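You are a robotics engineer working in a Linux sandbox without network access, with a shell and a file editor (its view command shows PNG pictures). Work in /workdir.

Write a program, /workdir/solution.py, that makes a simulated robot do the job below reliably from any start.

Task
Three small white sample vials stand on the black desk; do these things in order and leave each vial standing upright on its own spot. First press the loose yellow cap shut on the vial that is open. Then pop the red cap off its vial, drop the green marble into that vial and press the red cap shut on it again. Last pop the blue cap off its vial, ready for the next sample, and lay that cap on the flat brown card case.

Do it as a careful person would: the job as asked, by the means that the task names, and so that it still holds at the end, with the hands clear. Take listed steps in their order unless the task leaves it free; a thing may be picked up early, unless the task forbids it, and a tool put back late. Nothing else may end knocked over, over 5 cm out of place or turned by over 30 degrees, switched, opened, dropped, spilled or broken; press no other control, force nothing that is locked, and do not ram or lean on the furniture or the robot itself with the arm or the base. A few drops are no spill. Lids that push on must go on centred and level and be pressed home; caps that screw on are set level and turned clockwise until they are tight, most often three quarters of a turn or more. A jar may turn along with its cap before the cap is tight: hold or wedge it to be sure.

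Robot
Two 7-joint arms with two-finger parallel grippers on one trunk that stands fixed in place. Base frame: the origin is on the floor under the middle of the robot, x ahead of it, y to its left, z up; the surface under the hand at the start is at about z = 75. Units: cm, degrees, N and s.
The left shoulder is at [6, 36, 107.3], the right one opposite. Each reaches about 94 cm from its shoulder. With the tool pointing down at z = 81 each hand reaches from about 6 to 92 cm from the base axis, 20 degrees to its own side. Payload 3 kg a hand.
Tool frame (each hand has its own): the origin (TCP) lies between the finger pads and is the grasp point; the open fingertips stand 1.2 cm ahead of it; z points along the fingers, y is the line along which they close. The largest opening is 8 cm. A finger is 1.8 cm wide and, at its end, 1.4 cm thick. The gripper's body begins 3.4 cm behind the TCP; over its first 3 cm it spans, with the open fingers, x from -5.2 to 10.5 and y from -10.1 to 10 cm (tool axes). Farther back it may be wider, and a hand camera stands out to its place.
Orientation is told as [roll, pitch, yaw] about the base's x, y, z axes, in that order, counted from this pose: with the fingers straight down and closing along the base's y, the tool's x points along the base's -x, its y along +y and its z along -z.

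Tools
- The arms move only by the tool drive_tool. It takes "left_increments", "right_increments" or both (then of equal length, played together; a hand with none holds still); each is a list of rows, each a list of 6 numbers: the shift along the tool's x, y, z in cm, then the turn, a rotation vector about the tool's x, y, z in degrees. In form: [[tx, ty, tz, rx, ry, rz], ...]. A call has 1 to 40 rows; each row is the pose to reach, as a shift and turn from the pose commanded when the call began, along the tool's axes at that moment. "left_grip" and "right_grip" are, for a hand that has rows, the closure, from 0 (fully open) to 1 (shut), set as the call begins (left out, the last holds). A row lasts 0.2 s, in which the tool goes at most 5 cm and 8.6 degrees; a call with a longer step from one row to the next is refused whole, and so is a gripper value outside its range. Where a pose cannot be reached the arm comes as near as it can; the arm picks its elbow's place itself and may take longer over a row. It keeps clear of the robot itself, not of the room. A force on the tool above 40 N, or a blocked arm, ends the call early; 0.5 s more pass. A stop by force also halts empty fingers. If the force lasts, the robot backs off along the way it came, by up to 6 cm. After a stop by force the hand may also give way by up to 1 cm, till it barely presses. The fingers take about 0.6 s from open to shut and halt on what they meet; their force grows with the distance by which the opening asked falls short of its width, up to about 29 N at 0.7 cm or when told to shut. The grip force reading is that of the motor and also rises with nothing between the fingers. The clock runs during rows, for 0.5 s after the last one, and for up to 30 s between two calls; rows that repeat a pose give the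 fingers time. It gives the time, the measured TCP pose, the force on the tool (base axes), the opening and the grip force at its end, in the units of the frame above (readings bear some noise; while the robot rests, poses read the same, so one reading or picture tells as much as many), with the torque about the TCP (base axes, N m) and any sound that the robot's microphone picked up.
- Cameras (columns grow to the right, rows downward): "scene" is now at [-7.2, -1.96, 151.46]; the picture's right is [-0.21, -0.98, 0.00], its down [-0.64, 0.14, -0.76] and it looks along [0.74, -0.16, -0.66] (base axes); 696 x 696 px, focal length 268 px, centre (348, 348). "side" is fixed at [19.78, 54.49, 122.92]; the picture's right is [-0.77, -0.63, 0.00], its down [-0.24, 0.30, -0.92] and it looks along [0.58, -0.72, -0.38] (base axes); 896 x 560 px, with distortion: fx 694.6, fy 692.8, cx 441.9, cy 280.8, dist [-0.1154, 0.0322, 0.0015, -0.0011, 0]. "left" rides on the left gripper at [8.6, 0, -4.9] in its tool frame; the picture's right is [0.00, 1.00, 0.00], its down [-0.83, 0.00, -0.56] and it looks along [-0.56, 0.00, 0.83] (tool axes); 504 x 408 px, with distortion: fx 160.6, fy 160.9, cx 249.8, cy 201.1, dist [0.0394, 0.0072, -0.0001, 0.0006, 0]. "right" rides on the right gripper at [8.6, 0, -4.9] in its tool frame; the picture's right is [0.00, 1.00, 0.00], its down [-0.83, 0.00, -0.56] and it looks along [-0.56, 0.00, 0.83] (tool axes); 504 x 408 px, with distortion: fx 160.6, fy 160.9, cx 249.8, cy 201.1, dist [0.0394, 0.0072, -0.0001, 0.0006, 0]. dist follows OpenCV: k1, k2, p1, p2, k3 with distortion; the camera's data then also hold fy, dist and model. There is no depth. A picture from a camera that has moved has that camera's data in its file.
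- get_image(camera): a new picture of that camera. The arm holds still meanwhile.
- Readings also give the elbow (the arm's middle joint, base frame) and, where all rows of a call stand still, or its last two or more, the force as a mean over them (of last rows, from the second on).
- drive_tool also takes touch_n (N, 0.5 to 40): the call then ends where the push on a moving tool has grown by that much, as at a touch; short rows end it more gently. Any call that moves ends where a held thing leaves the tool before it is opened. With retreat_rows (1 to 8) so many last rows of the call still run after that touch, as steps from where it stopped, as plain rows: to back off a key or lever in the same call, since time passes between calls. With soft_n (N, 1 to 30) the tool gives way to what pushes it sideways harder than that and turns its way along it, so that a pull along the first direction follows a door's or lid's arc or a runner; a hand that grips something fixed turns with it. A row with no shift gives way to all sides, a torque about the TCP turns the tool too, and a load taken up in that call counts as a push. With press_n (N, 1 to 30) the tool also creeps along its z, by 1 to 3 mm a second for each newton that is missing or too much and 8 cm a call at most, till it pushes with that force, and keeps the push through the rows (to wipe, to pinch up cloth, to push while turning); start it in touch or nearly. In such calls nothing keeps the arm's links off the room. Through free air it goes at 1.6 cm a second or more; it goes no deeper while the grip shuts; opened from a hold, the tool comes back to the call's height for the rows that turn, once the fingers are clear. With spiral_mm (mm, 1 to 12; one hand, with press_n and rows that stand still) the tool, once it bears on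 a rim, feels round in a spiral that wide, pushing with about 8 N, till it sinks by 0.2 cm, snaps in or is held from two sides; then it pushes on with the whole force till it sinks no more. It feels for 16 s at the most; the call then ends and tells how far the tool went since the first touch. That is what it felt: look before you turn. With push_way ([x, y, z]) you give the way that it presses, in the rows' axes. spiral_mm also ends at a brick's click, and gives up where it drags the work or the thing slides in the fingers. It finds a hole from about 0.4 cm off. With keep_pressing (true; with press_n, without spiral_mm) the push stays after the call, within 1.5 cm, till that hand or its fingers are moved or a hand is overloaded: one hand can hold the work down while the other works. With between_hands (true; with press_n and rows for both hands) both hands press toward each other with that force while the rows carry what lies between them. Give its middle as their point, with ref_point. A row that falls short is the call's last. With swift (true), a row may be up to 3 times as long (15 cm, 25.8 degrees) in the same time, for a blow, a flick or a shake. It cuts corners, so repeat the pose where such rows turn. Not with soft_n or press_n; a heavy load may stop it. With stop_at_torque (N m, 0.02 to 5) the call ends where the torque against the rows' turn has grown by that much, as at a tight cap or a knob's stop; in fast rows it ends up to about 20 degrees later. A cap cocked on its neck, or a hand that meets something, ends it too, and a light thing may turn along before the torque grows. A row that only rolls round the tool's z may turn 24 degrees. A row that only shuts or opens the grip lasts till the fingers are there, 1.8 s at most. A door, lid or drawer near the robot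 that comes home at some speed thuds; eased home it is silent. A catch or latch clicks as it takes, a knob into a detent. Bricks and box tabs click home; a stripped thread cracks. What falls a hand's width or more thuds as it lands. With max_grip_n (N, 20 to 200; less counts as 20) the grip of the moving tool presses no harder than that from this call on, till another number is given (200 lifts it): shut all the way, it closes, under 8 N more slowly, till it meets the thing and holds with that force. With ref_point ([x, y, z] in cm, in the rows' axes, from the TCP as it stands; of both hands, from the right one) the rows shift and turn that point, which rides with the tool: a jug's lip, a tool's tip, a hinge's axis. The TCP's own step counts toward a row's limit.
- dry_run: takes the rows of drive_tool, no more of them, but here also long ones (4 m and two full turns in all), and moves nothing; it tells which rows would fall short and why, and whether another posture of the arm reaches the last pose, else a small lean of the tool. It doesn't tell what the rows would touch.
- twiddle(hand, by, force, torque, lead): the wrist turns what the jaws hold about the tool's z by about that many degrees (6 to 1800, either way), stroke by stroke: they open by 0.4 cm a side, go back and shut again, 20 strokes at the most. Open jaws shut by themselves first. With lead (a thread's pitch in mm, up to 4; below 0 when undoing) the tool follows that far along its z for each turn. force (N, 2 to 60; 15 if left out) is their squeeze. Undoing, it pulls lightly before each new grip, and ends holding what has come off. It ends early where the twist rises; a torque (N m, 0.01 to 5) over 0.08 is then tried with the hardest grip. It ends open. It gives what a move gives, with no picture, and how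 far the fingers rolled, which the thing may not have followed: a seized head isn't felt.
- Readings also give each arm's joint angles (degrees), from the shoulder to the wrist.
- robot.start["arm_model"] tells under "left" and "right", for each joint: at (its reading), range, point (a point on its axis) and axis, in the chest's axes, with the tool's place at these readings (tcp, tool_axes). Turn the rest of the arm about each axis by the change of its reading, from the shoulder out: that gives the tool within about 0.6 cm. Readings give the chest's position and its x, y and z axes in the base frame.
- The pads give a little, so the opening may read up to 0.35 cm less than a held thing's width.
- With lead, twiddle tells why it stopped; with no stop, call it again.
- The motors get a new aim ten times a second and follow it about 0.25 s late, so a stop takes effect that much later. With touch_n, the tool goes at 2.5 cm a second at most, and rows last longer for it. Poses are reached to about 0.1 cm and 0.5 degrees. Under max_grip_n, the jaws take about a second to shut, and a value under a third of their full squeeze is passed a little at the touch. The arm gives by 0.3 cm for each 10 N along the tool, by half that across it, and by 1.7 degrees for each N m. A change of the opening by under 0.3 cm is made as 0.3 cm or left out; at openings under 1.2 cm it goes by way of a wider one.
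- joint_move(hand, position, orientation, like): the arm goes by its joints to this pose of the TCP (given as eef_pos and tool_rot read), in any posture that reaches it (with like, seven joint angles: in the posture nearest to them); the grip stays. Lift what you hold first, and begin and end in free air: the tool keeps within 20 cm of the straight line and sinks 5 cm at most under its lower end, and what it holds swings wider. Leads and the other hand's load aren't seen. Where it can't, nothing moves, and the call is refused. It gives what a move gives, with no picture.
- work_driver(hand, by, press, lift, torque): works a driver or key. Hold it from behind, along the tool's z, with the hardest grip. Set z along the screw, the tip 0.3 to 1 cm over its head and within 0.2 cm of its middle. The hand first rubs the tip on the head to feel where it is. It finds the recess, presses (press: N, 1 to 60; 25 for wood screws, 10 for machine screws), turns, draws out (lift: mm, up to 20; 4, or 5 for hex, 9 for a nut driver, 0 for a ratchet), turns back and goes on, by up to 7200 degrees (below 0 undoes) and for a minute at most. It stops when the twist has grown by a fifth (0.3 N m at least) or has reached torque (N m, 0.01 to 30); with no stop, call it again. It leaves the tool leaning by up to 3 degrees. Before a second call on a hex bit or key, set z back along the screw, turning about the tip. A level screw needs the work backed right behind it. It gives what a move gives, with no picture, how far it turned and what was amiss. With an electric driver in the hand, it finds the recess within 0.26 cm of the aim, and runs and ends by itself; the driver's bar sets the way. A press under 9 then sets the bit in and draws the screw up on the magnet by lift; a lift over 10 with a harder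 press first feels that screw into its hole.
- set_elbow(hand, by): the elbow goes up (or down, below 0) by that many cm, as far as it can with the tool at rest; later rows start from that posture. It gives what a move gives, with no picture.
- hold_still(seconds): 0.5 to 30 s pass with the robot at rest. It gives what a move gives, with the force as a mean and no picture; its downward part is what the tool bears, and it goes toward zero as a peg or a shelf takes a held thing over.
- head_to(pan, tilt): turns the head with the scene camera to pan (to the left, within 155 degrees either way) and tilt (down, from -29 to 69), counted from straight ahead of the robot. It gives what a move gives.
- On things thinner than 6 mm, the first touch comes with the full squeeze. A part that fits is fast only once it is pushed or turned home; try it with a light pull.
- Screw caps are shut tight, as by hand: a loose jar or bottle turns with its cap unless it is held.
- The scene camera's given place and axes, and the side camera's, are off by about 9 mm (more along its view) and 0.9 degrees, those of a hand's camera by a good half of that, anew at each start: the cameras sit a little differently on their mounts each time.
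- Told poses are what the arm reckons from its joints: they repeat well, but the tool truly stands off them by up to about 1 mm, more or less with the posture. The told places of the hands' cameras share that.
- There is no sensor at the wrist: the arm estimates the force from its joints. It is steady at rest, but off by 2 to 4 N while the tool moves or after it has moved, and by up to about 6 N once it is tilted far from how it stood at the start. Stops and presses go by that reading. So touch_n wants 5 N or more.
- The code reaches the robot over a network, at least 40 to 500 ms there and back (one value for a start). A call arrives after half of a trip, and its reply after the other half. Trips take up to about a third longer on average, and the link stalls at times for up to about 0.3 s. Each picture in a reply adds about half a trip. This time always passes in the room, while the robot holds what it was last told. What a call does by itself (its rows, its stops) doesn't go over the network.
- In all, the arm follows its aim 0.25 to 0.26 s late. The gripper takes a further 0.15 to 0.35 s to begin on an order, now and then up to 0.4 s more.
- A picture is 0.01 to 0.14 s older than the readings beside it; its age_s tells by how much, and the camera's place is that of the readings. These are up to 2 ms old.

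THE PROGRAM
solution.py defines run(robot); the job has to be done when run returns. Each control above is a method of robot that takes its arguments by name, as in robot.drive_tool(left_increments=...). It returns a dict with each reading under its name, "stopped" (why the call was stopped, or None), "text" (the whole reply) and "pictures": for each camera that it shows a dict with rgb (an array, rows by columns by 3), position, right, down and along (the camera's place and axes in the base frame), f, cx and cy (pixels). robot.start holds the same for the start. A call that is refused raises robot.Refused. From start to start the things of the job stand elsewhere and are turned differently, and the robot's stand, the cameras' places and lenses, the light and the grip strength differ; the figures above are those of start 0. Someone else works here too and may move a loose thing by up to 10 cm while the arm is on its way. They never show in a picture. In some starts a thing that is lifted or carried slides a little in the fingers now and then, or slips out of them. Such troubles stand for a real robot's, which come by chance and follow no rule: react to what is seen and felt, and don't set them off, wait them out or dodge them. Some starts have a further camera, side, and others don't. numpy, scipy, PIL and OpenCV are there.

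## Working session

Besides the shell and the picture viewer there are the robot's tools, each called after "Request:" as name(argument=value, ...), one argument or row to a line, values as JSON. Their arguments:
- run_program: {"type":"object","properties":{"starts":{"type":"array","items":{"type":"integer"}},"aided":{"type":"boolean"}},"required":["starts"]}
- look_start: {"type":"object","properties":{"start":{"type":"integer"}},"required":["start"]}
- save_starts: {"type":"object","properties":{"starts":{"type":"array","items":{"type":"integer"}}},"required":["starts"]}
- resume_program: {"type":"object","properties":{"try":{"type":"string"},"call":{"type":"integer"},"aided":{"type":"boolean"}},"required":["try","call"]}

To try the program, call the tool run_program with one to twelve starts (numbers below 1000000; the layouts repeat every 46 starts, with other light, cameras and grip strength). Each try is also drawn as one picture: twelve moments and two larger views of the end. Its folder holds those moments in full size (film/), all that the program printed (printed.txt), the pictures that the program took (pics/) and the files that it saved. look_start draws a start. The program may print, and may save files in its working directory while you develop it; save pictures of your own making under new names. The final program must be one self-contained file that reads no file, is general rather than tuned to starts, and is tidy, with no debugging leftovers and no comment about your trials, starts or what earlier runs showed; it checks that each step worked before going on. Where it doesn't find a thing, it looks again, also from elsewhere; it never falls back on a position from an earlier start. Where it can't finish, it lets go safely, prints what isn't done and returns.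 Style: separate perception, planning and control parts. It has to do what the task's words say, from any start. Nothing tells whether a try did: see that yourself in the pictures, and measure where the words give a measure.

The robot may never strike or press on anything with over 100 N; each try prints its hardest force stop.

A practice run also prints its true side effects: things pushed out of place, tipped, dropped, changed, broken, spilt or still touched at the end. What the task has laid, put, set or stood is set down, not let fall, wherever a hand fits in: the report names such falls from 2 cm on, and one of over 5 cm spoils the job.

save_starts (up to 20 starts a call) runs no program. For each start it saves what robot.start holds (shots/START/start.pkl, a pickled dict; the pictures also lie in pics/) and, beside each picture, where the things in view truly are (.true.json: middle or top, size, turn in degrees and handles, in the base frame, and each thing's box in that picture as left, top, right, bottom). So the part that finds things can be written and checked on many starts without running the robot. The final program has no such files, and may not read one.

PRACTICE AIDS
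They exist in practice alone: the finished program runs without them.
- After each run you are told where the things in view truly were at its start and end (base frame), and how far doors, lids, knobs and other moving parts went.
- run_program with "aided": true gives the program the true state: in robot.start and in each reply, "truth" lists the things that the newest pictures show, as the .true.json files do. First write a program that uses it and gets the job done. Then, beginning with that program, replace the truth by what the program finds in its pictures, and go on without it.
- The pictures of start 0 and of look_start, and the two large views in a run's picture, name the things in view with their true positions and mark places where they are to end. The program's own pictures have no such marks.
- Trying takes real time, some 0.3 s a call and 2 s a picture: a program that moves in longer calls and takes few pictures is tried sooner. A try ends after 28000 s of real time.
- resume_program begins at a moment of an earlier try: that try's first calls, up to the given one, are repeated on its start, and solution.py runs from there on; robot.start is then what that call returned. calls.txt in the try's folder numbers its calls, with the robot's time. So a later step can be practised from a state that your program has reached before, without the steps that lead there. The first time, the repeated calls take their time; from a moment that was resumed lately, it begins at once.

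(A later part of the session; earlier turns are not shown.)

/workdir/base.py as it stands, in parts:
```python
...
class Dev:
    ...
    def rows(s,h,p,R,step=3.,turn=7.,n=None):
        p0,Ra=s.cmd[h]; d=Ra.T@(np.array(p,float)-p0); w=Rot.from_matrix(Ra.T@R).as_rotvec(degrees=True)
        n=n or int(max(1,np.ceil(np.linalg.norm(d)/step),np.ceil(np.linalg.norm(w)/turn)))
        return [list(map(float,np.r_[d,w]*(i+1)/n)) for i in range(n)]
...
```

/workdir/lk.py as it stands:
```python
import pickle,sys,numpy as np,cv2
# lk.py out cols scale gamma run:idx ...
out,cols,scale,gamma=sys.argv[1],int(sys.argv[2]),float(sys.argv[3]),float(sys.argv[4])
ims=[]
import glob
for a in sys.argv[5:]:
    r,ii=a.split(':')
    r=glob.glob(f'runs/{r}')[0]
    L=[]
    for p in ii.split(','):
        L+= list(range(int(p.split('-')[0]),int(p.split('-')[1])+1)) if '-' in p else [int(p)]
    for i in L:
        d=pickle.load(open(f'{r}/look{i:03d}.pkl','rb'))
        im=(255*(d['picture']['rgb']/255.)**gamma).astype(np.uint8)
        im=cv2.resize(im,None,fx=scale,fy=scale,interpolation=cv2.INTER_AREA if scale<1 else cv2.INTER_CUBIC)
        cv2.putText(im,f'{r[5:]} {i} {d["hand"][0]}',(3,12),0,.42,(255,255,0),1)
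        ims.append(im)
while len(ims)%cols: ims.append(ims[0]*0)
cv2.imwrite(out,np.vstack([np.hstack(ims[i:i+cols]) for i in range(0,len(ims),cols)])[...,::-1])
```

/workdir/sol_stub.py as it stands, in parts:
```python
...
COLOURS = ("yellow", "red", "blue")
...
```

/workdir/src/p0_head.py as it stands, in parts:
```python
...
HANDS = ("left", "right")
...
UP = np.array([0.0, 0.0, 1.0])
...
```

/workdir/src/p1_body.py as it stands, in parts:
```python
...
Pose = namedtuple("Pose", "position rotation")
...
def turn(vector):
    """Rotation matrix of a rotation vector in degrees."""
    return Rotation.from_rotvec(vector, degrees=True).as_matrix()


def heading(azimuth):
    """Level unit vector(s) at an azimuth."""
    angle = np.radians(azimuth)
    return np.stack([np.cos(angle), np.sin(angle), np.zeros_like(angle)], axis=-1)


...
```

View /workdir/v/a.png

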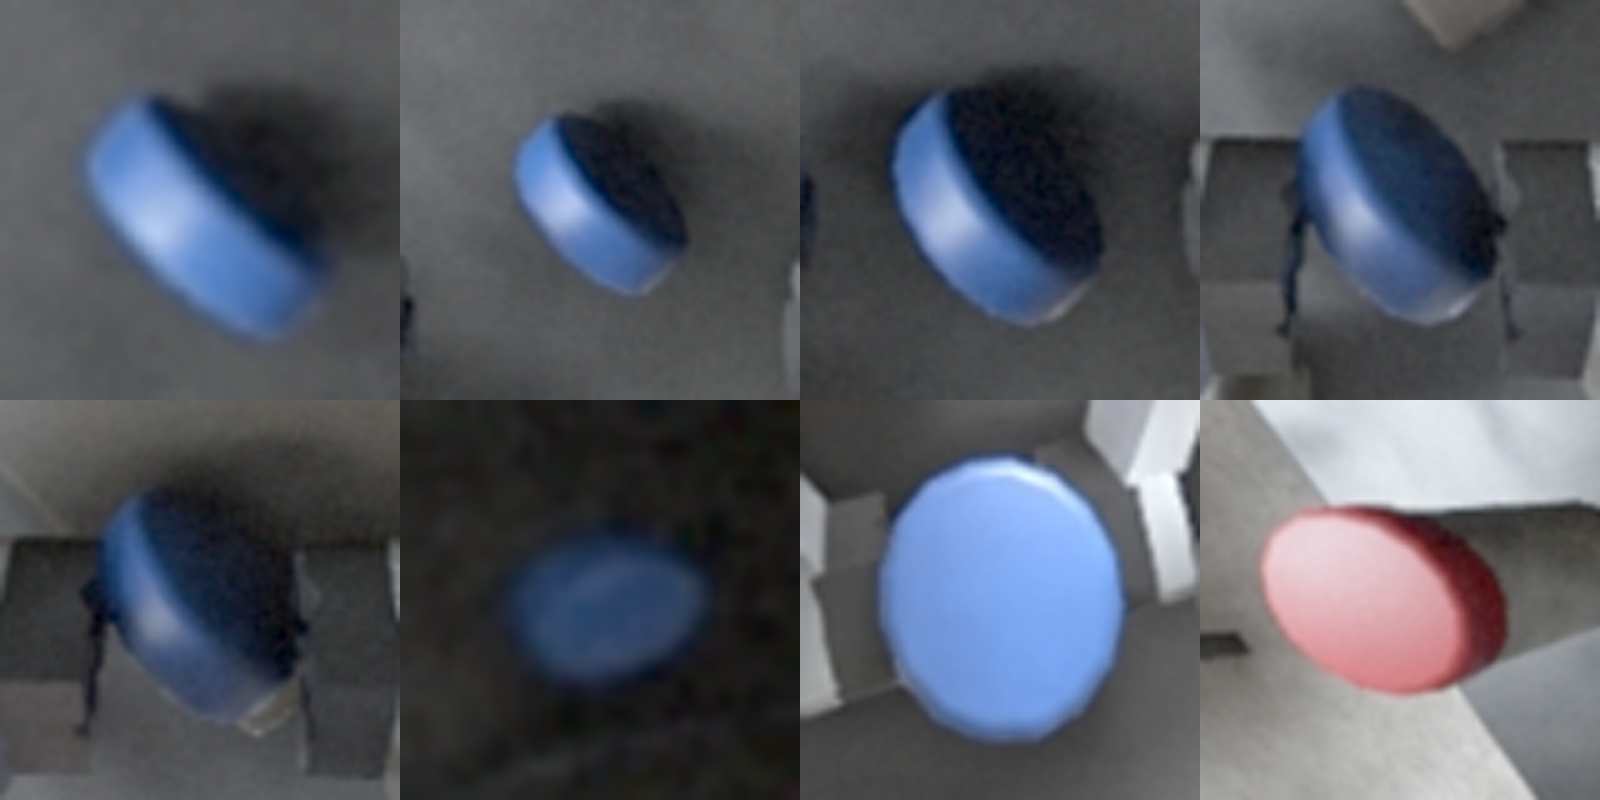

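View /workdir/v/b.png

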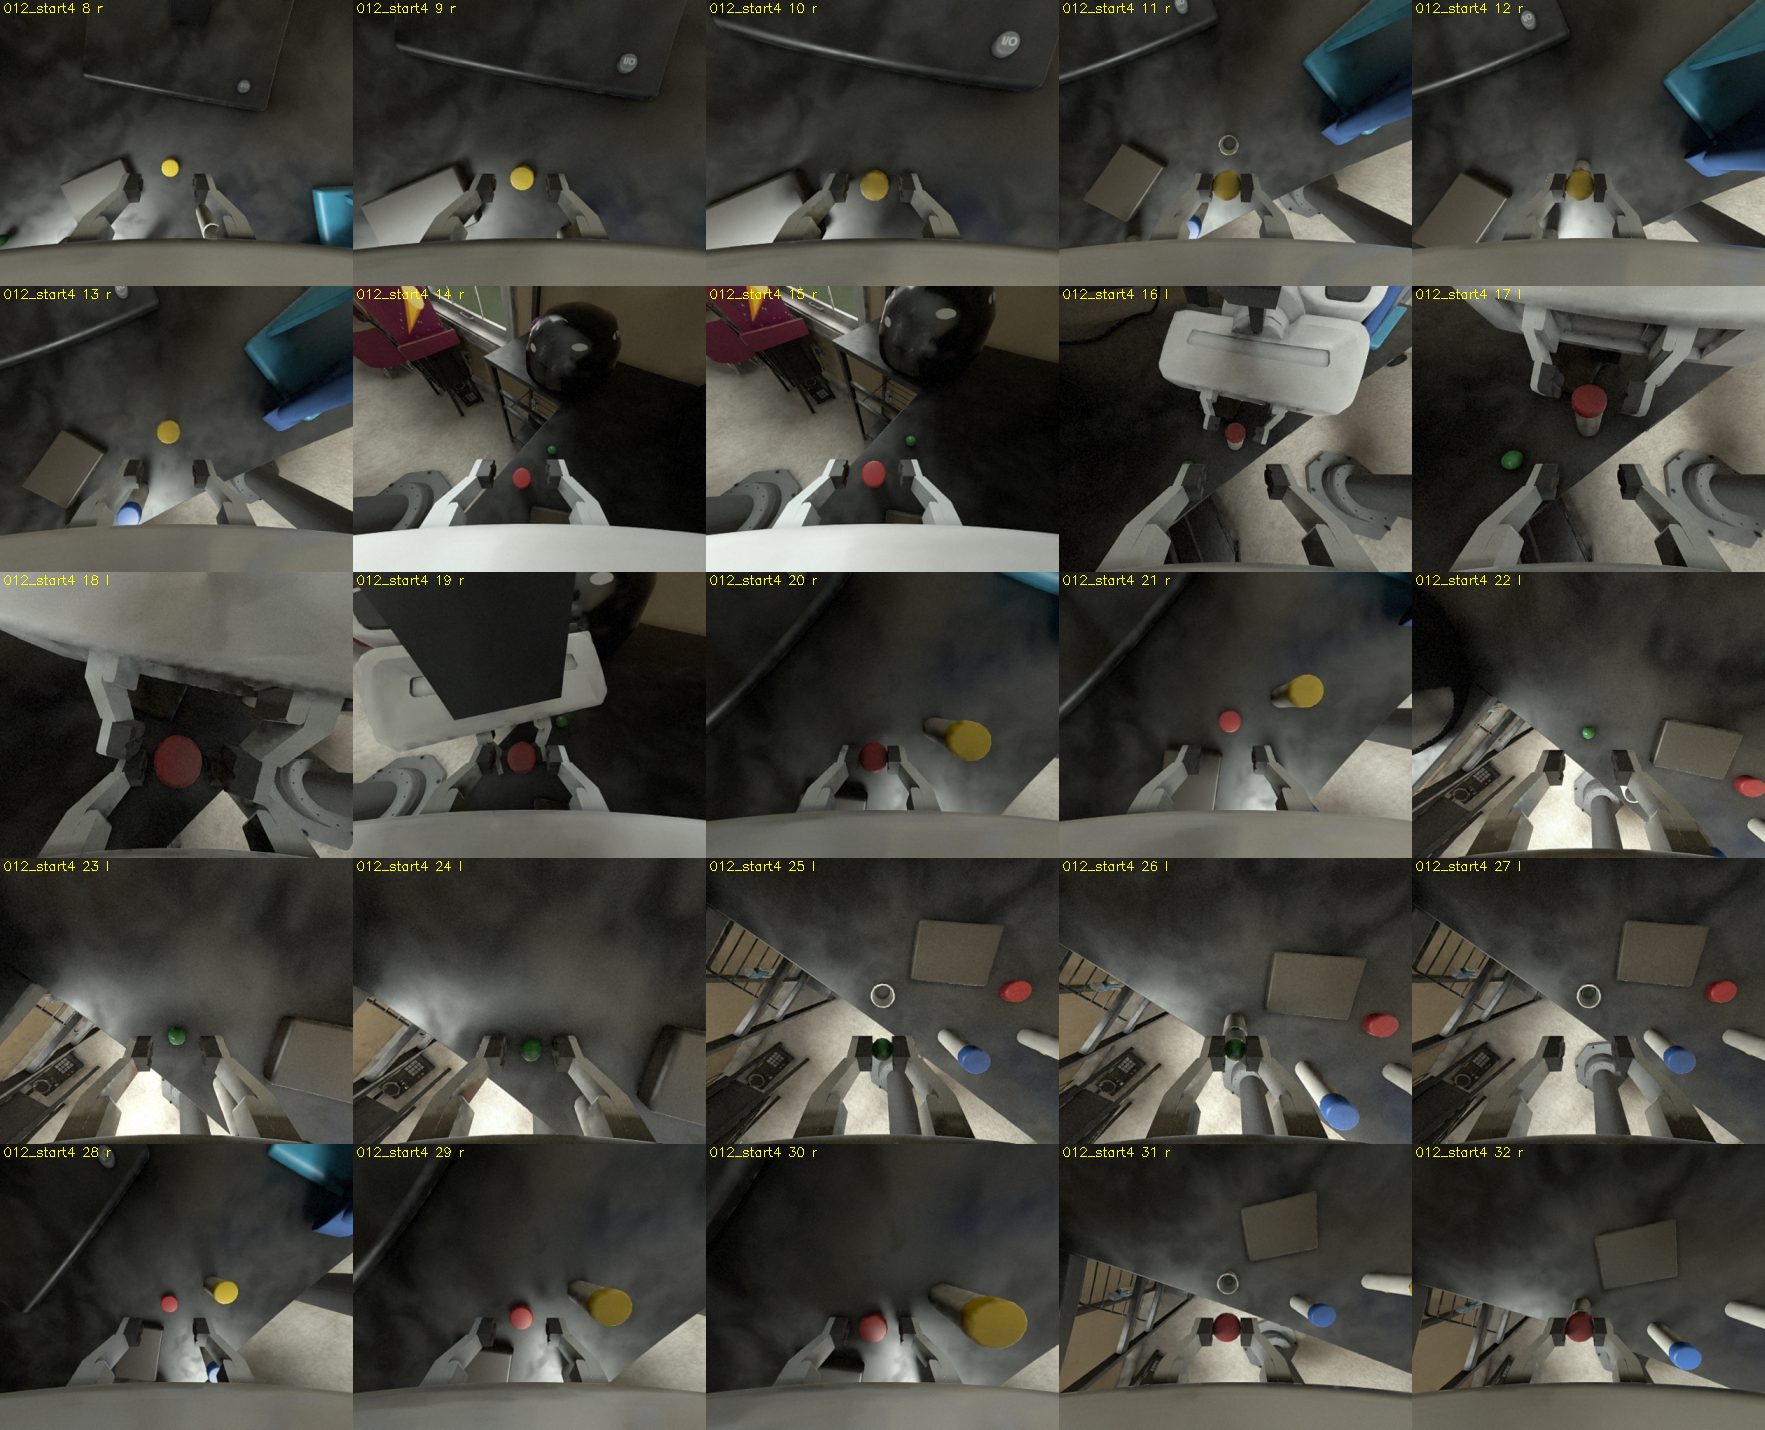

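```bash
cd /workdir
cat > dat.py <<'E'
import pickle,glob,json,numpy as np,cv2
RUNS=sorted(glob.glob('runs/011_start0')+glob.glob('runs/012_start*'))
def looks(r): return [pickle.load(open(f,'rb')) for f in sorted(glob.glob(r+'/look*.pkl'))]
def startnum(r): return int(r.split('start')[-1])
def start(n): return pickle.load(open(f'shots/{n}/start.pkl','rb'))
def proj(p,X):
    R=np.array([p['right'],p['down'],p['along']]); c=(np.atleast_2d(X)-p['position'])@R.T
    K=np.array([[p['f'],0,p['cx']],[0,p.get('fy',p['f']),p['cy']],[0,0,1]])
    return cv2.projectPoints(c,np.zeros(3),np.zeros(3),K,np.array(p.get('dist',[0]*5),float))[0][:,0],c[:,2]
E
python - <<'E'
from dat import *
import colorsys
d=looks(RUNS[1])[0]; print({k:(v if k!='rgb' else v.shape) for k,v in d['picture'].items()})
s=start(1); print(s.keys()); print({k:{a:b for a,b in v.items() if a!='rgb'} for k,v in s['pictures'].items() if k=='scene'})
for r in RUNS:
    out={}
    for d in looks(r):
        p=d['picture']; im=cv2.blur(p['rgb'].astype(np.float32),(3,3))
        for n,c in d['got'].items():
            if 'vial' in n: continue
            uv,z=proj(p,c); u,v=uv[0].round().astype(int)
            if z[0]<3 or not(8<u<495 and 8<v<400): continue
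            h=max(2,int(160*0.8/z[0]))
            pa=im[max(v-h,0):v+h+1,max(u-h,0):u+h+1].reshape(-1,3)
            ch=pa.max(1)-pa.min(1)
            px=np.median(pa[ch>=np.percentile(ch,75)],0) if n!='card' else np.median(pa,0)
            hh,ss,vv=colorsys.rgb_to_hsv(*px)
            out.setdefault(n,[]).append(((hh*360+60)%360-60,ss,vv))
    print(r)
    for n,a in sorted(out.items()):
        a=np.array(a); q=np.percentile(a,[10,50,90],axis=0)
        print('  %-11s'%n,len(a),'hue',q[:,0].round(),'sat',q[:,1].round(2),'val',q[:,2].round())
E
```

```text
{'position': array([ 69.27,  12.48, 107.96]), 'right': array([0.9976, 0.0684, 0.0016]), 'down': array([ 0.0557, -0.8238,  0.5641]), 'along': array([ 0.04  , -0.5628, -0.8256]), 'f': 160.6, 'cx': 249.8, 'cy': 201.1, 'fy': 160.9, 'dist': array([ 0.0394,  0.0072, -0.0001,  0.0006,  0.    ]), 'model': 'radial', 'age_s': 0.043, 'rgb': (408, 504, 3)}
dict_keys(['stopped', 'text', 't', 'left_eef_pos', 'left_tool_rot', 'left_ft_force', 'left_ft_torque', 'left_width', 'left_grip_force', 'left_joint angles', 'left_elbow', 'right_eef_pos', 'right_tool_rot', 'right_ft_force', 'right_ft_torque', 'right_width', 'right_grip_force', 'right_joint angles', 'right_elbow', 'chest position', 'chest axes', 'head pan, tilt', 'pictures', 'arm_model'])
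{'scene': {'position': array([ -7.97,  -1.34, 150.05]), 'right': array([-0.1579, -0.9875,  0.    ]), 'down': array([-0.7556,  0.1208, -0.6437]), 'along': array([ 0.6357, -0.1016, -0.7652]), 'f': 289.7, 'cx': 348.0, 'cy': 348.0, 'age_s': 0.043}}
runs/011_start0
  blue cap    33 hue [164. 218. 220.] sat [0.05 0.69 0.73] val [ 78. 169. 239.]
  card        32 hue [ 41.  45. 161.] sat [0.05 0.21 0.28] val [ 39.  55. 131.]
  marble      34 hue [  4. 126. 130.] sat [0.15 0.54 0.66] val [ 46.  84. 137.]
  red cap     34 hue [-2. -1.  5.] sat [0.58 0.69 0.74] val [ 61. 151. 208.]
  yellow cap  23 hue [ 50.  54. 169.] sat [0.05 0.73 0.82] val [ 96. 186. 239.]
runs/012_start1
  blue cap    37 hue [210. 220. 221.] sat [0.19 0.72 0.77] val [139. 195. 239.]
  card        36 hue [ 36.  43. 209.] sat [0.03 0.14 0.17] val [ 39.  61. 150.]
  marble      41 hue [ 42. 133. 208.] sat [0.1  0.48 0.61] val [ 48. 108. 154.]
  red cap     35 hue [-8. -4. -2.] sat [0.31 0.69 0.76] val [ 58. 146. 213.]
  yellow cap  26 hue [ 50.  53. 209.] sat [0.14 0.69 0.79] val [147. 204. 245.]
runs/012_start2
  blue cap    28 hue [207. 219. 224.] sat [0.05 0.68 0.74] val [108. 222. 255.]
  card        38 hue [ 34.  35. 202.] sat [0.08 0.2  0.33] val [37. 56. 88.]
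  marble      35 hue [ 11. 127. 144.] sat [0.04 0.43 0.6 ] val [ 38. 108. 158.]
  red cap     32 hue [-4. -2.  0.] sat [0.59 0.7  0.77] val [ 72. 177. 247.]
  yellow cap  20 hue [ 47.  55. 208.] sat [0.05 0.69 0.81] val [109. 226. 255.]
runs/012_start3
  blue cap    30 hue [197. 220. 221.] sat [0.07 0.69 0.75] val [107. 172. 243.]
  card        39 hue [ 37.  42. 206.] sat [0.03 0.14 0.23] val [ 45.  73. 214.]
  marble      31 hue [ -2. 129. 139.] sat [0.06 0.47 0.65] val [ 45.  70. 147.]
  red cap     34 hue [-4. -3. -1.] sat [0.46 0.66 0.75] val [ 68. 177. 211.]
  yellow cap  21 hue [ 49.  55. 206.] sat [0.1  0.62 0.8 ] val [101. 224. 243.]
runs/012_start4
  blue cap    30 hue [ 72. 218. 219.] sat [0.14 0.66 0.7 ] val [ 86. 130. 177.]
  card        40 hue [ 40.  44. 117.] sat [0.05 0.24 0.47] val [ 36.  61. 178.]
  marble      33 hue [ 14. 111. 120.] sat [0.15 0.46 0.68] val [34. 59. 90.]
  red cap     34 hue [1. 2. 4.] sat [0.5  0.69 0.75] val [ 64. 125. 154.]
  yellow cap  25 hue [46. 50. 86.] sat [0.06 0.77 0.85] val [ 91. 157. 195.]
runs/012_start5
  blue cap    28 hue [ 46. 219. 221.] sat [0.07 0.65 0.74] val [ 68. 100. 115.]
  card        32 hue [ 32.  38. 200.] sat [0.05 0.32 0.51] val [16. 32. 96.]
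  marble      32 hue [  8. 115. 124.] sat [0.15 0.48 0.63] val [21. 58. 77.]
  red cap     30 hue [-1. -0.  1.] sat [0.68 0.75 0.82] val [36. 81. 94.]
  yellow cap  20 hue [37. 47. 49.] sat [0.06 0.77 0.89] val [ 81.  99. 137.]
runs/012_start7
  blue cap    35 hue [215. 219. 221.] sat [0.21 0.68 0.74] val [106. 210. 249.]
  card        38 hue [29. 37. 40.] sat [0.09 0.2  0.24] val [ 38.  57. 114.]
  marble      47 hue [ 22. 120. 203.] sat [0.04 0.23 0.61] val [ 46. 126. 208.]
  red cap     44 hue [-3. -2.  2.] sat [0.49 0.67 0.77] val [ 77. 192. 240.]
  yellow cap  34 hue [ 48.  54. 206.] sat [0.09 0.69 0.78] val [113. 224. 255.]
```

```bash
cd /workdir && cat > src/p2_vision.py <<'E'
class View:
    """A picture and the geometry of its camera, whose told place is corrected by the mount."""

    def __init__(self, picture, mount):
        self.rgb = picture["rgb"].astype(np.float32)
        self.told = Pose(picture["position"], np.column_stack([picture["right"], picture["down"], picture["along"]]))
        self.focus = np.array([picture["f"], picture.get("fy", picture["f"])])
        self.centre = np.array([picture["cx"], picture["cy"]])
        self.distortion = picture.get("dist", np.zeros(5))
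        self.mount = mount

    @property
    def camera(self):
        return mounted(self.told, self.mount)

    def distort(self, slopes):
        (k1, k2, p1, p2, k3), x, y = self.distortion, slopes[..., 0], slopes[..., 1]
        square = np.minimum(x * x + y * y, 9.0)
        radial = 1 + square * (k1 + square * (k2 + square * k3))
        return np.stack([x * radial + 2 * p1 * x * y + p2 * (square + 2 * x * x),
                         y * radial + 2 * p2 * x * y + p1 * (square + 2 * y * y)], axis=-1)

    def project(self, points):
        camera = self.camera
        local = (points - camera.position) @ camera.rotation
        return self.distort(local[..., :2] / np.maximum(local[..., 2:], 1e-3)) * self.focus + self.centre

    def slope(self, pixel):
        """The direction of a pixel in the camera's frame."""
        wanted = slopes = (pixel - self.centre) / self.focus
        for _ in range(20):
            slopes = slopes + 0.6 * (wanted - self.distort(slopes))
        return np.append(slopes, 1.0)

    def on_plane(self, pixel, height):
        """The point at a height that the pixel shows."""
        camera = self.camera
        ray = camera.rotation @ self.slope(pixel)
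        return camera.position + ray * (height - camera.position[2]) / min(ray[2], -1e-3)


def mounted(told, mount):
    return Pose(told.position + told.rotation @ mount[:3], told.rotation @ turn(mount[3:]))


def sample(image, pixels):
    """The image's values at the pixels; NaN outside it."""
    flat = pixels.reshape(-1, 2).T
    return map_coordinates(image, flat[::-1], order=1, cval=np.nan).reshape(pixels.shape[:-1])


HUES = {"yellow": 51.0, "red": -1.0, "blue": 219.0, "green": 124.0}
NORMALS = heading(np.arange(0.0, 360.0, 10.0))[:, :2]


def chroma(rgb, hue):
    """The colour's strength along a hue and across it."""
    angles = np.radians(hue - np.array([0.0, 120.0, 240.0]))
    return rgb @ np.cos(angles).astype(np.float32), rgb @ np.sin(angles).astype(np.float32)


def coloured_blobs(view, hue):
    """For each patch of the hue: how far it extends along each of the NORMALS, in pixels."""
    smooth = cv2.GaussianBlur(view.rgb, (0, 0), 0.7)
    along, across = chroma(smooth, hue)
    mask = (along > 0.22 * smooth.max(axis=2) + 2.5) & (np.abs(across) < 0.3 * along + 1.5)
    blobs = []
    for contour in cv2.findContours(mask.astype(np.uint8), cv2.RETR_EXTERNAL, cv2.CHAIN_APPROX_NONE)[0]:
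        if 6 <= cv2.contourArea(contour) <= 12000:
            blobs.append(sharp_extents(along, contour[:, 0].astype(float)))
    return blobs


def sharp_extents(strength, border):
    """Extents of a patch to a fraction of a pixel, taken where its colour fades fastest near its rough border."""
    reach = border @ NORMALS.T
    nearness = np.exp(3 * (reach - reach.max(axis=0)))
    tips = nearness.T @ border / nearness.sum(axis=0)[:, None]
    offsets = np.arange(-2.5, 2.6, 0.25)
    profiles = np.nan_to_num(sample(strength, tips[:, None] + offsets[:, None] * NORMALS[:, None]))
    fading = np.maximum(profiles[:, :-1] - profiles[:, 1:], 1e-3) ** 2
    return np.sum(tips * NORMALS, axis=1) + fading @ (offsets[:-1] + 0.125) / fading.sum(axis=1)


Fit = namedtuple("Fit", "pixel centre swell share misfit")


def fit_outline(view, extents, model, locate):
    """Fit the outline of a convex model (points about its centre) to a patch's extents.

    locate gives the centre's place for its pixel. The fit tells by how many pixels the patch is wider all round
    than the model, and what share of its outline agrees; the rest may be hidden.
    """
    pixel, swell = np.linalg.lstsq(np.column_stack([NORMALS, np.ones(len(NORMALS))]), extents, rcond=None)[0][:2], 0.0
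    design = np.vstack([np.column_stack([NORMALS, np.ones(len(NORMALS))]), [0, 0, 1]])
    for leeway in (3.0, 2.0, 1.5, 1.0, 1.0, 1.0, 1.0):
        outline = (view.project(locate(pixel) + model) @ NORMALS.T).max(axis=0)
        size = np.mean(outline - NORMALS @ pixel)
        excess = extents - outline
        tolerance = 0.3 + 0.02 * size
        weights = np.append(1 / (1 + (np.minimum(excess - swell, 0) / (leeway * tolerance)) ** 2), 2.0)
        *shift, swell = np.linalg.lstsq(design * weights[:, None], np.append(excess, 0) * weights, rcond=None)[0]
        pixel = pixel + shift
    errors = (excess - NORMALS @ shift - swell) / tolerance
    return Fit(pixel, locate(pixel), (swell, size), np.mean(np.abs(errors) < 1.5), errors)
E
cat > pv.py <<'E'
from scipy.ndimage import map_coordinates
src=''.join(open('src/'+f).read() for f in ('p0_head.py','p1_body.py','p2_scene.py','p2_vision.py'))
exec(src)
from dat import *
def ring(r,z,n=32): return heading(np.arange(n)*360/n)*r+UP*z
def capmodel(rb=1.3,rt=1.3,bev=0): return np.vstack([ring(rb,-.45),ring(rt,.45-bev),ring(rt-bev,.45)])
k=np.arange(300)+.5; zz=1-2*k/300; BALL=0.805*(heading(k*137.508)*np.sqrt(1-zz**2)[:,None]+np.outer(zz,UP))
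HUE={'yellow cap':51,'red cap':-1,'blue cap':219,'marble':124}
E
cat > e1.py <<'E'
from pv import *
import time
for r in RUNS:
    L=looks(r); obs=[]; t=time.time()
    for i,d in enumerate(L):
        v=View(d['picture'],np.zeros(6))
        for n,h in HUE.items():
            if n not in d['got']: continue
            c=d['got'][n]; px=v.project(c)
            B=coloured_blobs(v,h)
            if not B: continue
            cs=[2*np.mean(b[:,None]*NORMALS,0) for b in B]
            sz=[np.mean(b) for b in B]
            dist=np.linalg.norm(c-v.told.position)
            ok=[j for j in range(len(B)) if np.linalg.norm(cs[j]-px)<160*1.5/dist+3]
            if not ok: continue
            j=max(ok,key=lambda j:sz[j])
            obs.append(dict(i=i,n=n,hand=d['hand'],c=c,b=B[j],held=bool(d['load']) and d['load'][0]==n,dist=dist))
    pickle.dump(obs,open(r+'/obs.pkl','wb')); print(r,len(obs),time.time()-t)
E
python e1.py
cat > e2.py <<'E'
from pv import *
M={}
for r in RUNS:
    L=looks(r); obs=pickle.load(open(r+'/obs.pkl','rb'))
    for hand in HANDS:
        mount=np.zeros(6)
        O=[o for o in obs if o['hand']==hand and not o['held']]
        for it in range(2):
            for o in O:
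                o['v']=v=View(L[o['i']]['picture'],mount)
                o['f']=fit_outline(v,o['b'],BALL if o['n']=='marble' else capmodel(),lambda p:v.on_plane(p,o['c'][2]))
            G=[o for o in O if o['f'].share>.8 and abs(o['f'].swell[0])<.5+.05*o['f'].swell[1]]
            def res(m):
                out=[]
                for o in G:
                    o['v'].mount=m; out.append((o['v'].on_plane(o['f'].pixel,o['c'][2])-o['c'])[:2]/(.05+.002*o['dist']))
                return np.concatenate(out+[m/[.4,.4,.4,.5,.5,.5]])
            s=least_squares(res,mount,loss='soft_l1'); mount=s.x
        e=np.array([(o['v'].on_plane(o['f'].pixel,o['c'][2])-o['c'])[:2] for o in G]); dd=np.array([o['dist'] for o in G])
        sw=np.array([o['f'].swell for o in G]); cap=np.array([o['n']!='marble' for o in G])
        print(r[5:],hand[0],len(O),len(G),mount.round(2),'rms near %.3f far %.3f'%(np.sqrt((e[dd<20]**2).mean()),np.sqrt((e[dd>=20]**2).mean())),'swell cap',np.polyfit(sw[cap,1],sw[cap,0],1).round(3),'marble',np.median(sw[~cap,0]).round(2))
        M[r,hand]=mount
pickle.dump(M,open('v/mounts.pkl','wb'))
E
time python e2.py
```

```text
runs/011_start0 94 1.708289384841919
runs/012_start1 112 1.639941692352295
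runs/012_start2 88 1.4349184036254883
runs/012_start3 88 1.4503428936004639
runs/012_start4 87 1.506160020828247
runs/012_start5 85 1.4665555953979492
runs/012_start7 115 1.6906461715698242
011_start0 l 48 25 [ 0.03  0.46  0.93 -0.09  0.15  0.16] rms near 0.034 far 0.050 swell cap [-0.036  0.313] marble -0.1
011_start0 r 37 25 [ 0.42 -0.33 -0.74  0.06  0.18 -0.37] rms near 0.037 far 0.059 swell cap [-0.024  0.233] marble 0.02
012_start1 l 39 17 [-0.2   0.52 -0.08  0.24 -0.14 -0.51] rms near 0.046 far 0.085 swell cap [-0.028  0.17 ] marble -0.33
012_start1 r 64 31 [ 0.02 -0.53 -0.19  0.08  0.1  -0.03] rms near 0.038 far 0.075 swell cap [-0.031  0.123] marble -0.42
012_start2 l 37 30 [ 0.08  0.55 -0.06  0.11 -0.04 -0.5 ] rms near 0.080 far 0.187 swell cap [-0.03   0.087] marble -0.47
012_start2 r 42 22 [-0.29 -0.68  0.56 -0.13  0.08 -0.05] rms near 0.054 far 0.096 swell cap [-0.027  0.295] marble -0.19
012_start3 l 32 21 [-0.48 -0.   -0.88 -0.03  0.15 -0.01] rms near 0.044 far 0.079 swell cap [-0.033  0.105] marble -0.22
012_start3 r 47 29 [ 0.62 -0.01  0.03  0.   -0.23  1.11] rms near 0.082 far 0.087 swell cap [-0.029  0.246] marble -0.11
012_start4 l 31 22 [-0.12  0.44  1.09 -0.03  0.21  0.03] rms near 0.055 far 0.087 swell cap [-0.024  0.043] marble -0.24
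012_start4 r 47 35 [ 0.53  0.39 -0.4   0.1   0.76 -0.22] rms near 0.078 far 0.149 swell cap [-0.029  0.041] marble -0.18
012_start5 l 31 23 [-0.39  0.2  -0.28  0.4   0.03 -0.38] rms near 0.053 far 0.076 swell cap [-0.037  0.254] marble -0.29
012_start5 r 45 35 [-0.25 -0.04  0.05 -0.    0.33 -0.06] rms near 0.036 far 0.069 swell cap [-0.023  0.243] marble -0.11
012_start7 l 64 24 [ 0.04 -0.13  0.43  0.36  0.19 -0.78] rms near 0.027 far 0.055 swell cap [-0.024  0.105] marble -0.28
012_start7 r 42 25 [-0.5  -0.5   0.73  0.41  0.12 -0.54] rms near 0.076 far 0.154 swell cap [-0.008  0.081] marble -0.26
real	0m12.521s
user	0m12.332s
sys	0m0.384s
```

```bash
cd /workdir && cat > e3.py <<'E'
from pv import *
M=pickle.load(open('v/mounts.pkl','rb')); G=[]
for r in RUNS:
    L=looks(r); obs=pickle.load(open(r+'/obs.pkl','rb'))
    for o in obs:
        if o['n']=='marble' or o['dist']>22 or o['held']: continue
        o['v']=v=View(L[o['i']]['picture'],M[r,o['hand']])
        o['f']=f=fit_outline(v,o['b'],capmodel(1.26,1.26),lambda p:v.on_plane(p,o['c'][2]))
        o['ang']=np.degrees(np.arccos((v.camera.position[2]-o['c'][2])/np.linalg.norm(v.camera.position-o['c'])))
        if f.share>.8 and abs(f.swell[0])<1: G.append(o)
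print(len(G),np.percentile([o['ang'] for o in G],[10,50,75,90,100]))
D=np.column_stack([NORMALS]); P=np.eye(36)-D@np.linalg.pinv(D)
def res(q):
    m=np.vstack([ring(q[0],-.45),ring(q[1],.45-q[2]),ring(q[1]-q[3],.45)])
    return np.concatenate([P@(o['b']-(o['v'].project(o['f'].centre+m)@NORMALS.T).max(0)-q[4]) for o in G])
for q0 in ([1.3,1.2,.1,.1,0],[1.2,1.3,.1,.1,0]):
    s=least_squares(res,q0,loss='soft_l1',f_scale=.2); print(s.x.round(3),s.cost,np.median(np.abs(s.fun)))
E
python e3.py
```

```text
145 [ 2.42583099 10.14085019 25.31044102 42.1490834  62.53352712]
[1.234 1.285 0.214 0.328 0.307] 152.26029113128683 0.20528060636492562
[1.234 1.285 0.214 0.328 0.307] 152.2602912000033 0.20528070102350227
```

```bash
cd /workdir && cat > e4.py <<'E'
from pv import *
M=pickle.load(open('v/mounts.pkl','rb')); rows=[]
g=np.arange(-2.5,2.5,.05); X,Y=np.meshgrid(g,g)
for r in RUNS:
    L=looks(r); ims=[]
    for i,d in enumerate(L):
        for c in COLOURS:
            n=c+' vial'
            if c in d['shut'] or n not in d['got']: continue
            v=View(d['picture'],M[r,d['hand']]); top=d['got'][n]+2*UP
            dist=np.linalg.norm(v.camera.position-top)
            peek=i+1<len(L) and d['load'] and L[i+1]['load'] and (not L[i-1]['load']) and dist<16
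            after=i>0 and L[i-1]['load'] and L[i-1]['load'][0]=='marble' and not d['load']
            if not(i in (0,2,3,5,6,7) or peek or after): continue
            px=v.project(top+np.stack([X,Y,0*X],-1)).astype(np.float32)
            im=cv2.remap(v.rgb,px[...,0],px[...,1],cv2.INTER_LINEAR); im=(255*(im/255)**.7).astype(np.uint8)
            im=cv2.resize(im,(150,150)); cv2.putText(im,f'{r[-1]}:{i} {dist:.0f}',(2,10),0,.35,(255,255,0)); ims.append(im)
    ims=(ims+[ims[0]*0]*12)[:11]; rows.append(np.hstack(ims))
cv2.imwrite('v/a.png',np.vstack(rows)[...,::-1])
E
python e4.py
```

```text
(no output)
```

View /workdir/v/a.png

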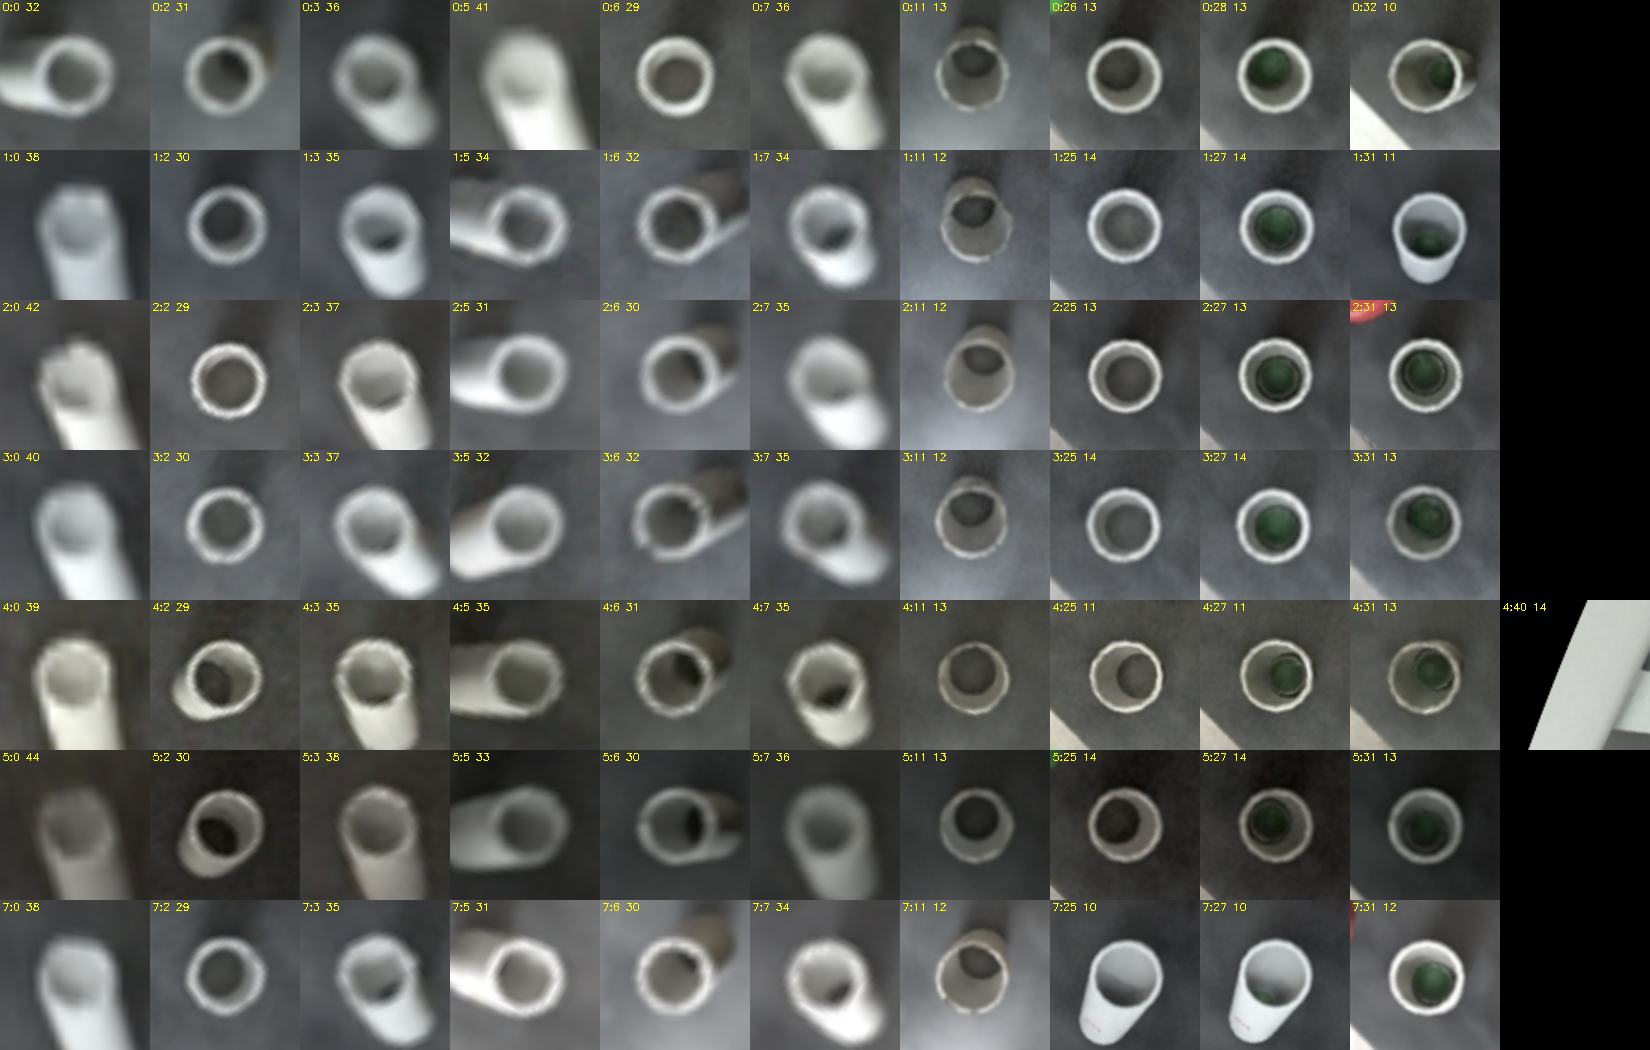

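```bash
cd /workdir && cat > e5.py <<'E'
from pv import *
M=pickle.load(open('v/mounts.pkl','rb')); rows=[]
g=np.arange(-10,10,.15); X,Y=np.meshgrid(g,g)
for r in RUNS:
    L=looks(r); ims=[]; ims2=[]
    card=[d['got']['card'] for d in L if 'card' in d['got']][0]
    pk=[i for i,d in enumerate(L) if d['load'] and d['load'][0]=='blue cap'][:2]
    for i in list(range(8))+pk:
        d=L[i]
        v=View(d['picture'],M[r,d['hand']]); top=card+.6*UP
        px=v.project(top+np.stack([X,Y,0*X],-1)).astype(np.float32)
        im=cv2.remap(v.rgb,px[...,0],px[...,1],cv2.INTER_LINEAR)
        sm=cv2.GaussianBlur(im,(0,0),1); br=(sm[...,0]-sm[...,2])/(sm.mean(2)+8)
        ims2.append(np.repeat(np.clip(100+br*500,0,255)[...,None],3,2).astype(np.uint8))
        ims.append((255*(im/255)**.6).astype(np.uint8))
    rows.append(np.hstack(ims)); rows.append(np.hstack(ims2))
cv2.imwrite('v/a.png',np.vstack(rows)[...,::-1])
E
python e5.py
```

```text
(no output)
```

View /workdir/v/a.png

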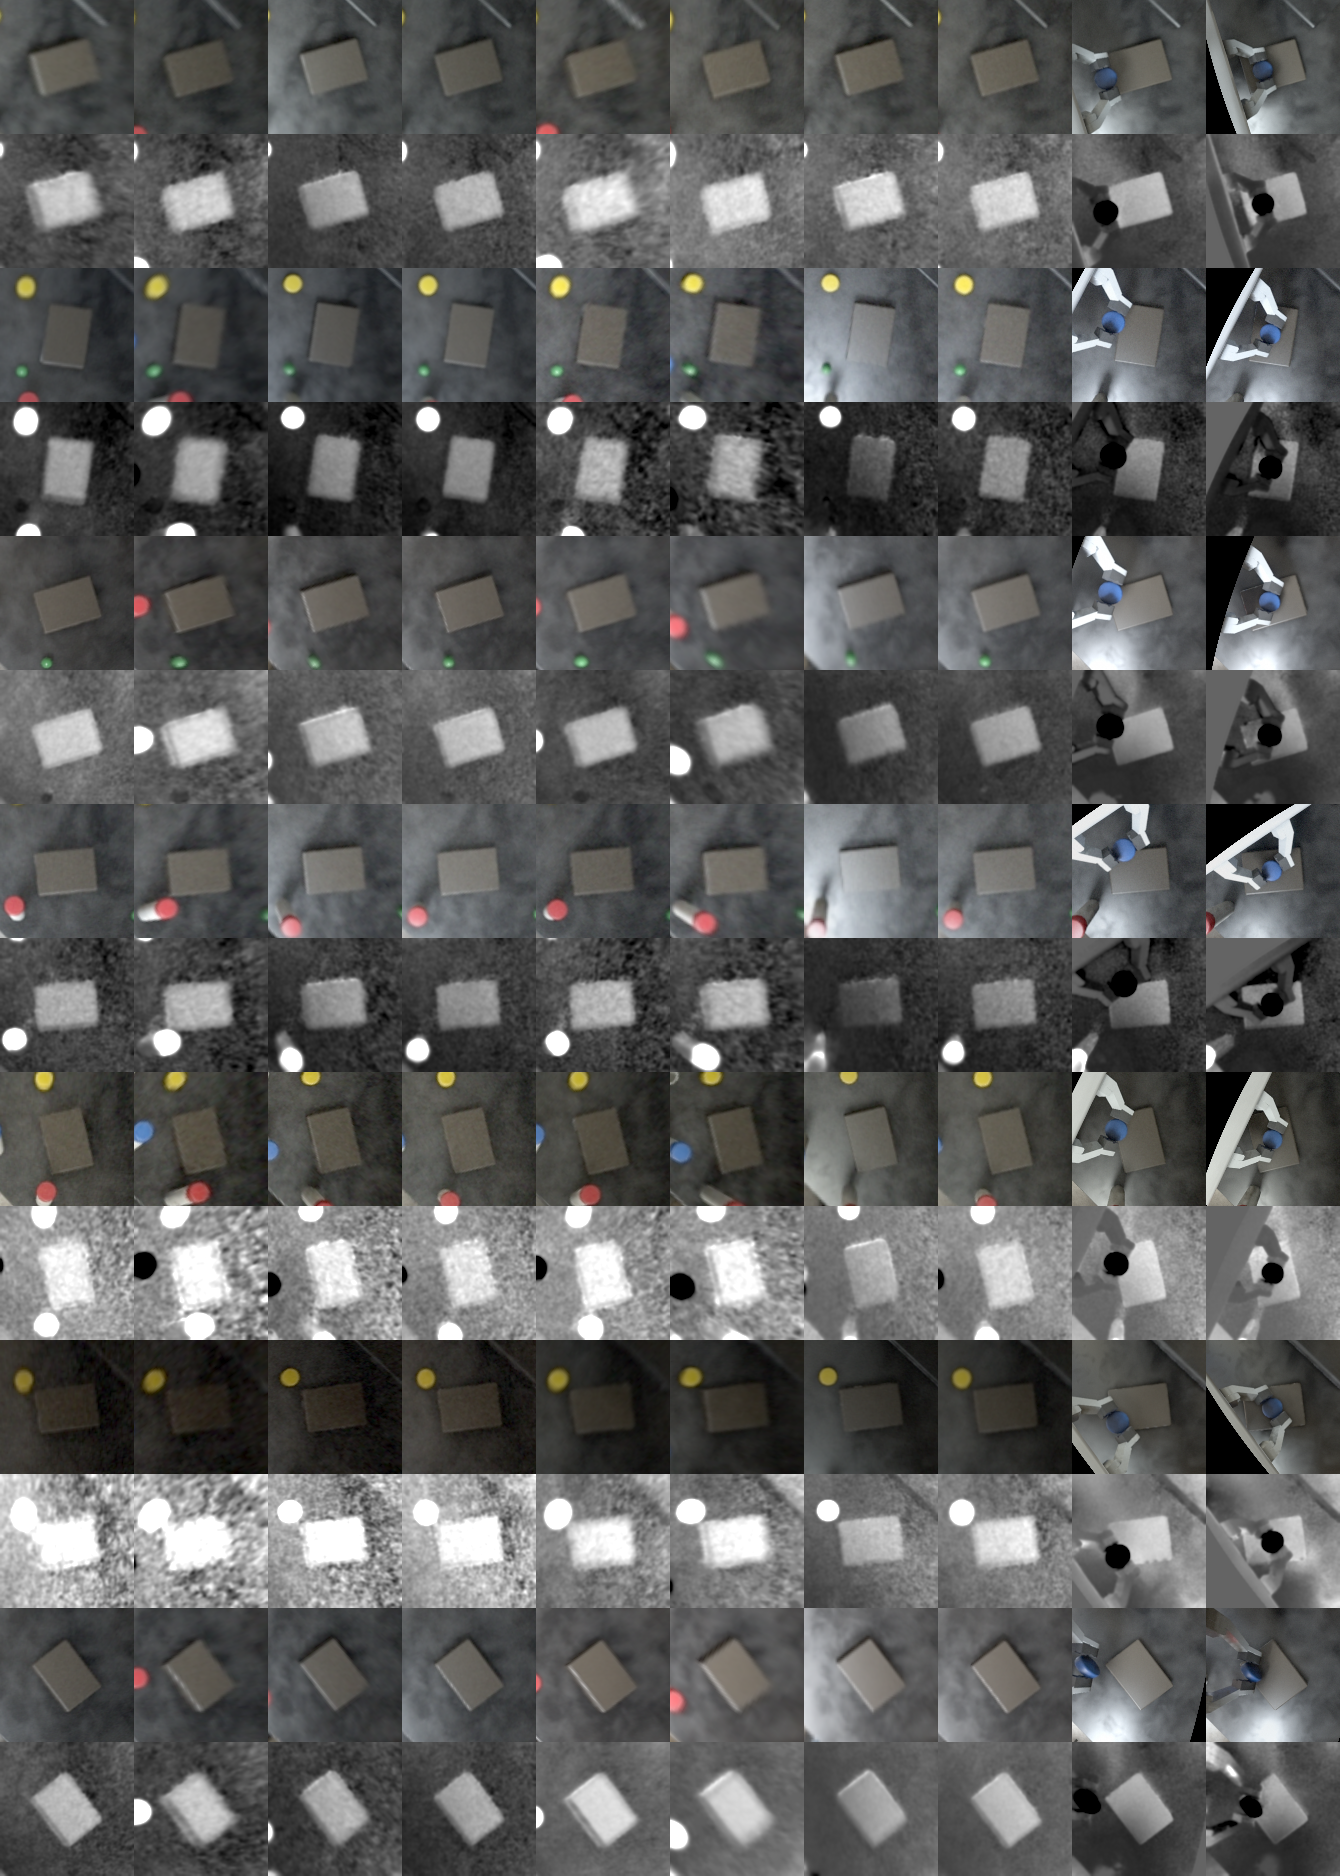

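```bash
cd /workdir && python lk.py v/b.png 4 0.85 0.7 012_start5:0-7 012_start2:0-7
```

```text
(no output)
```

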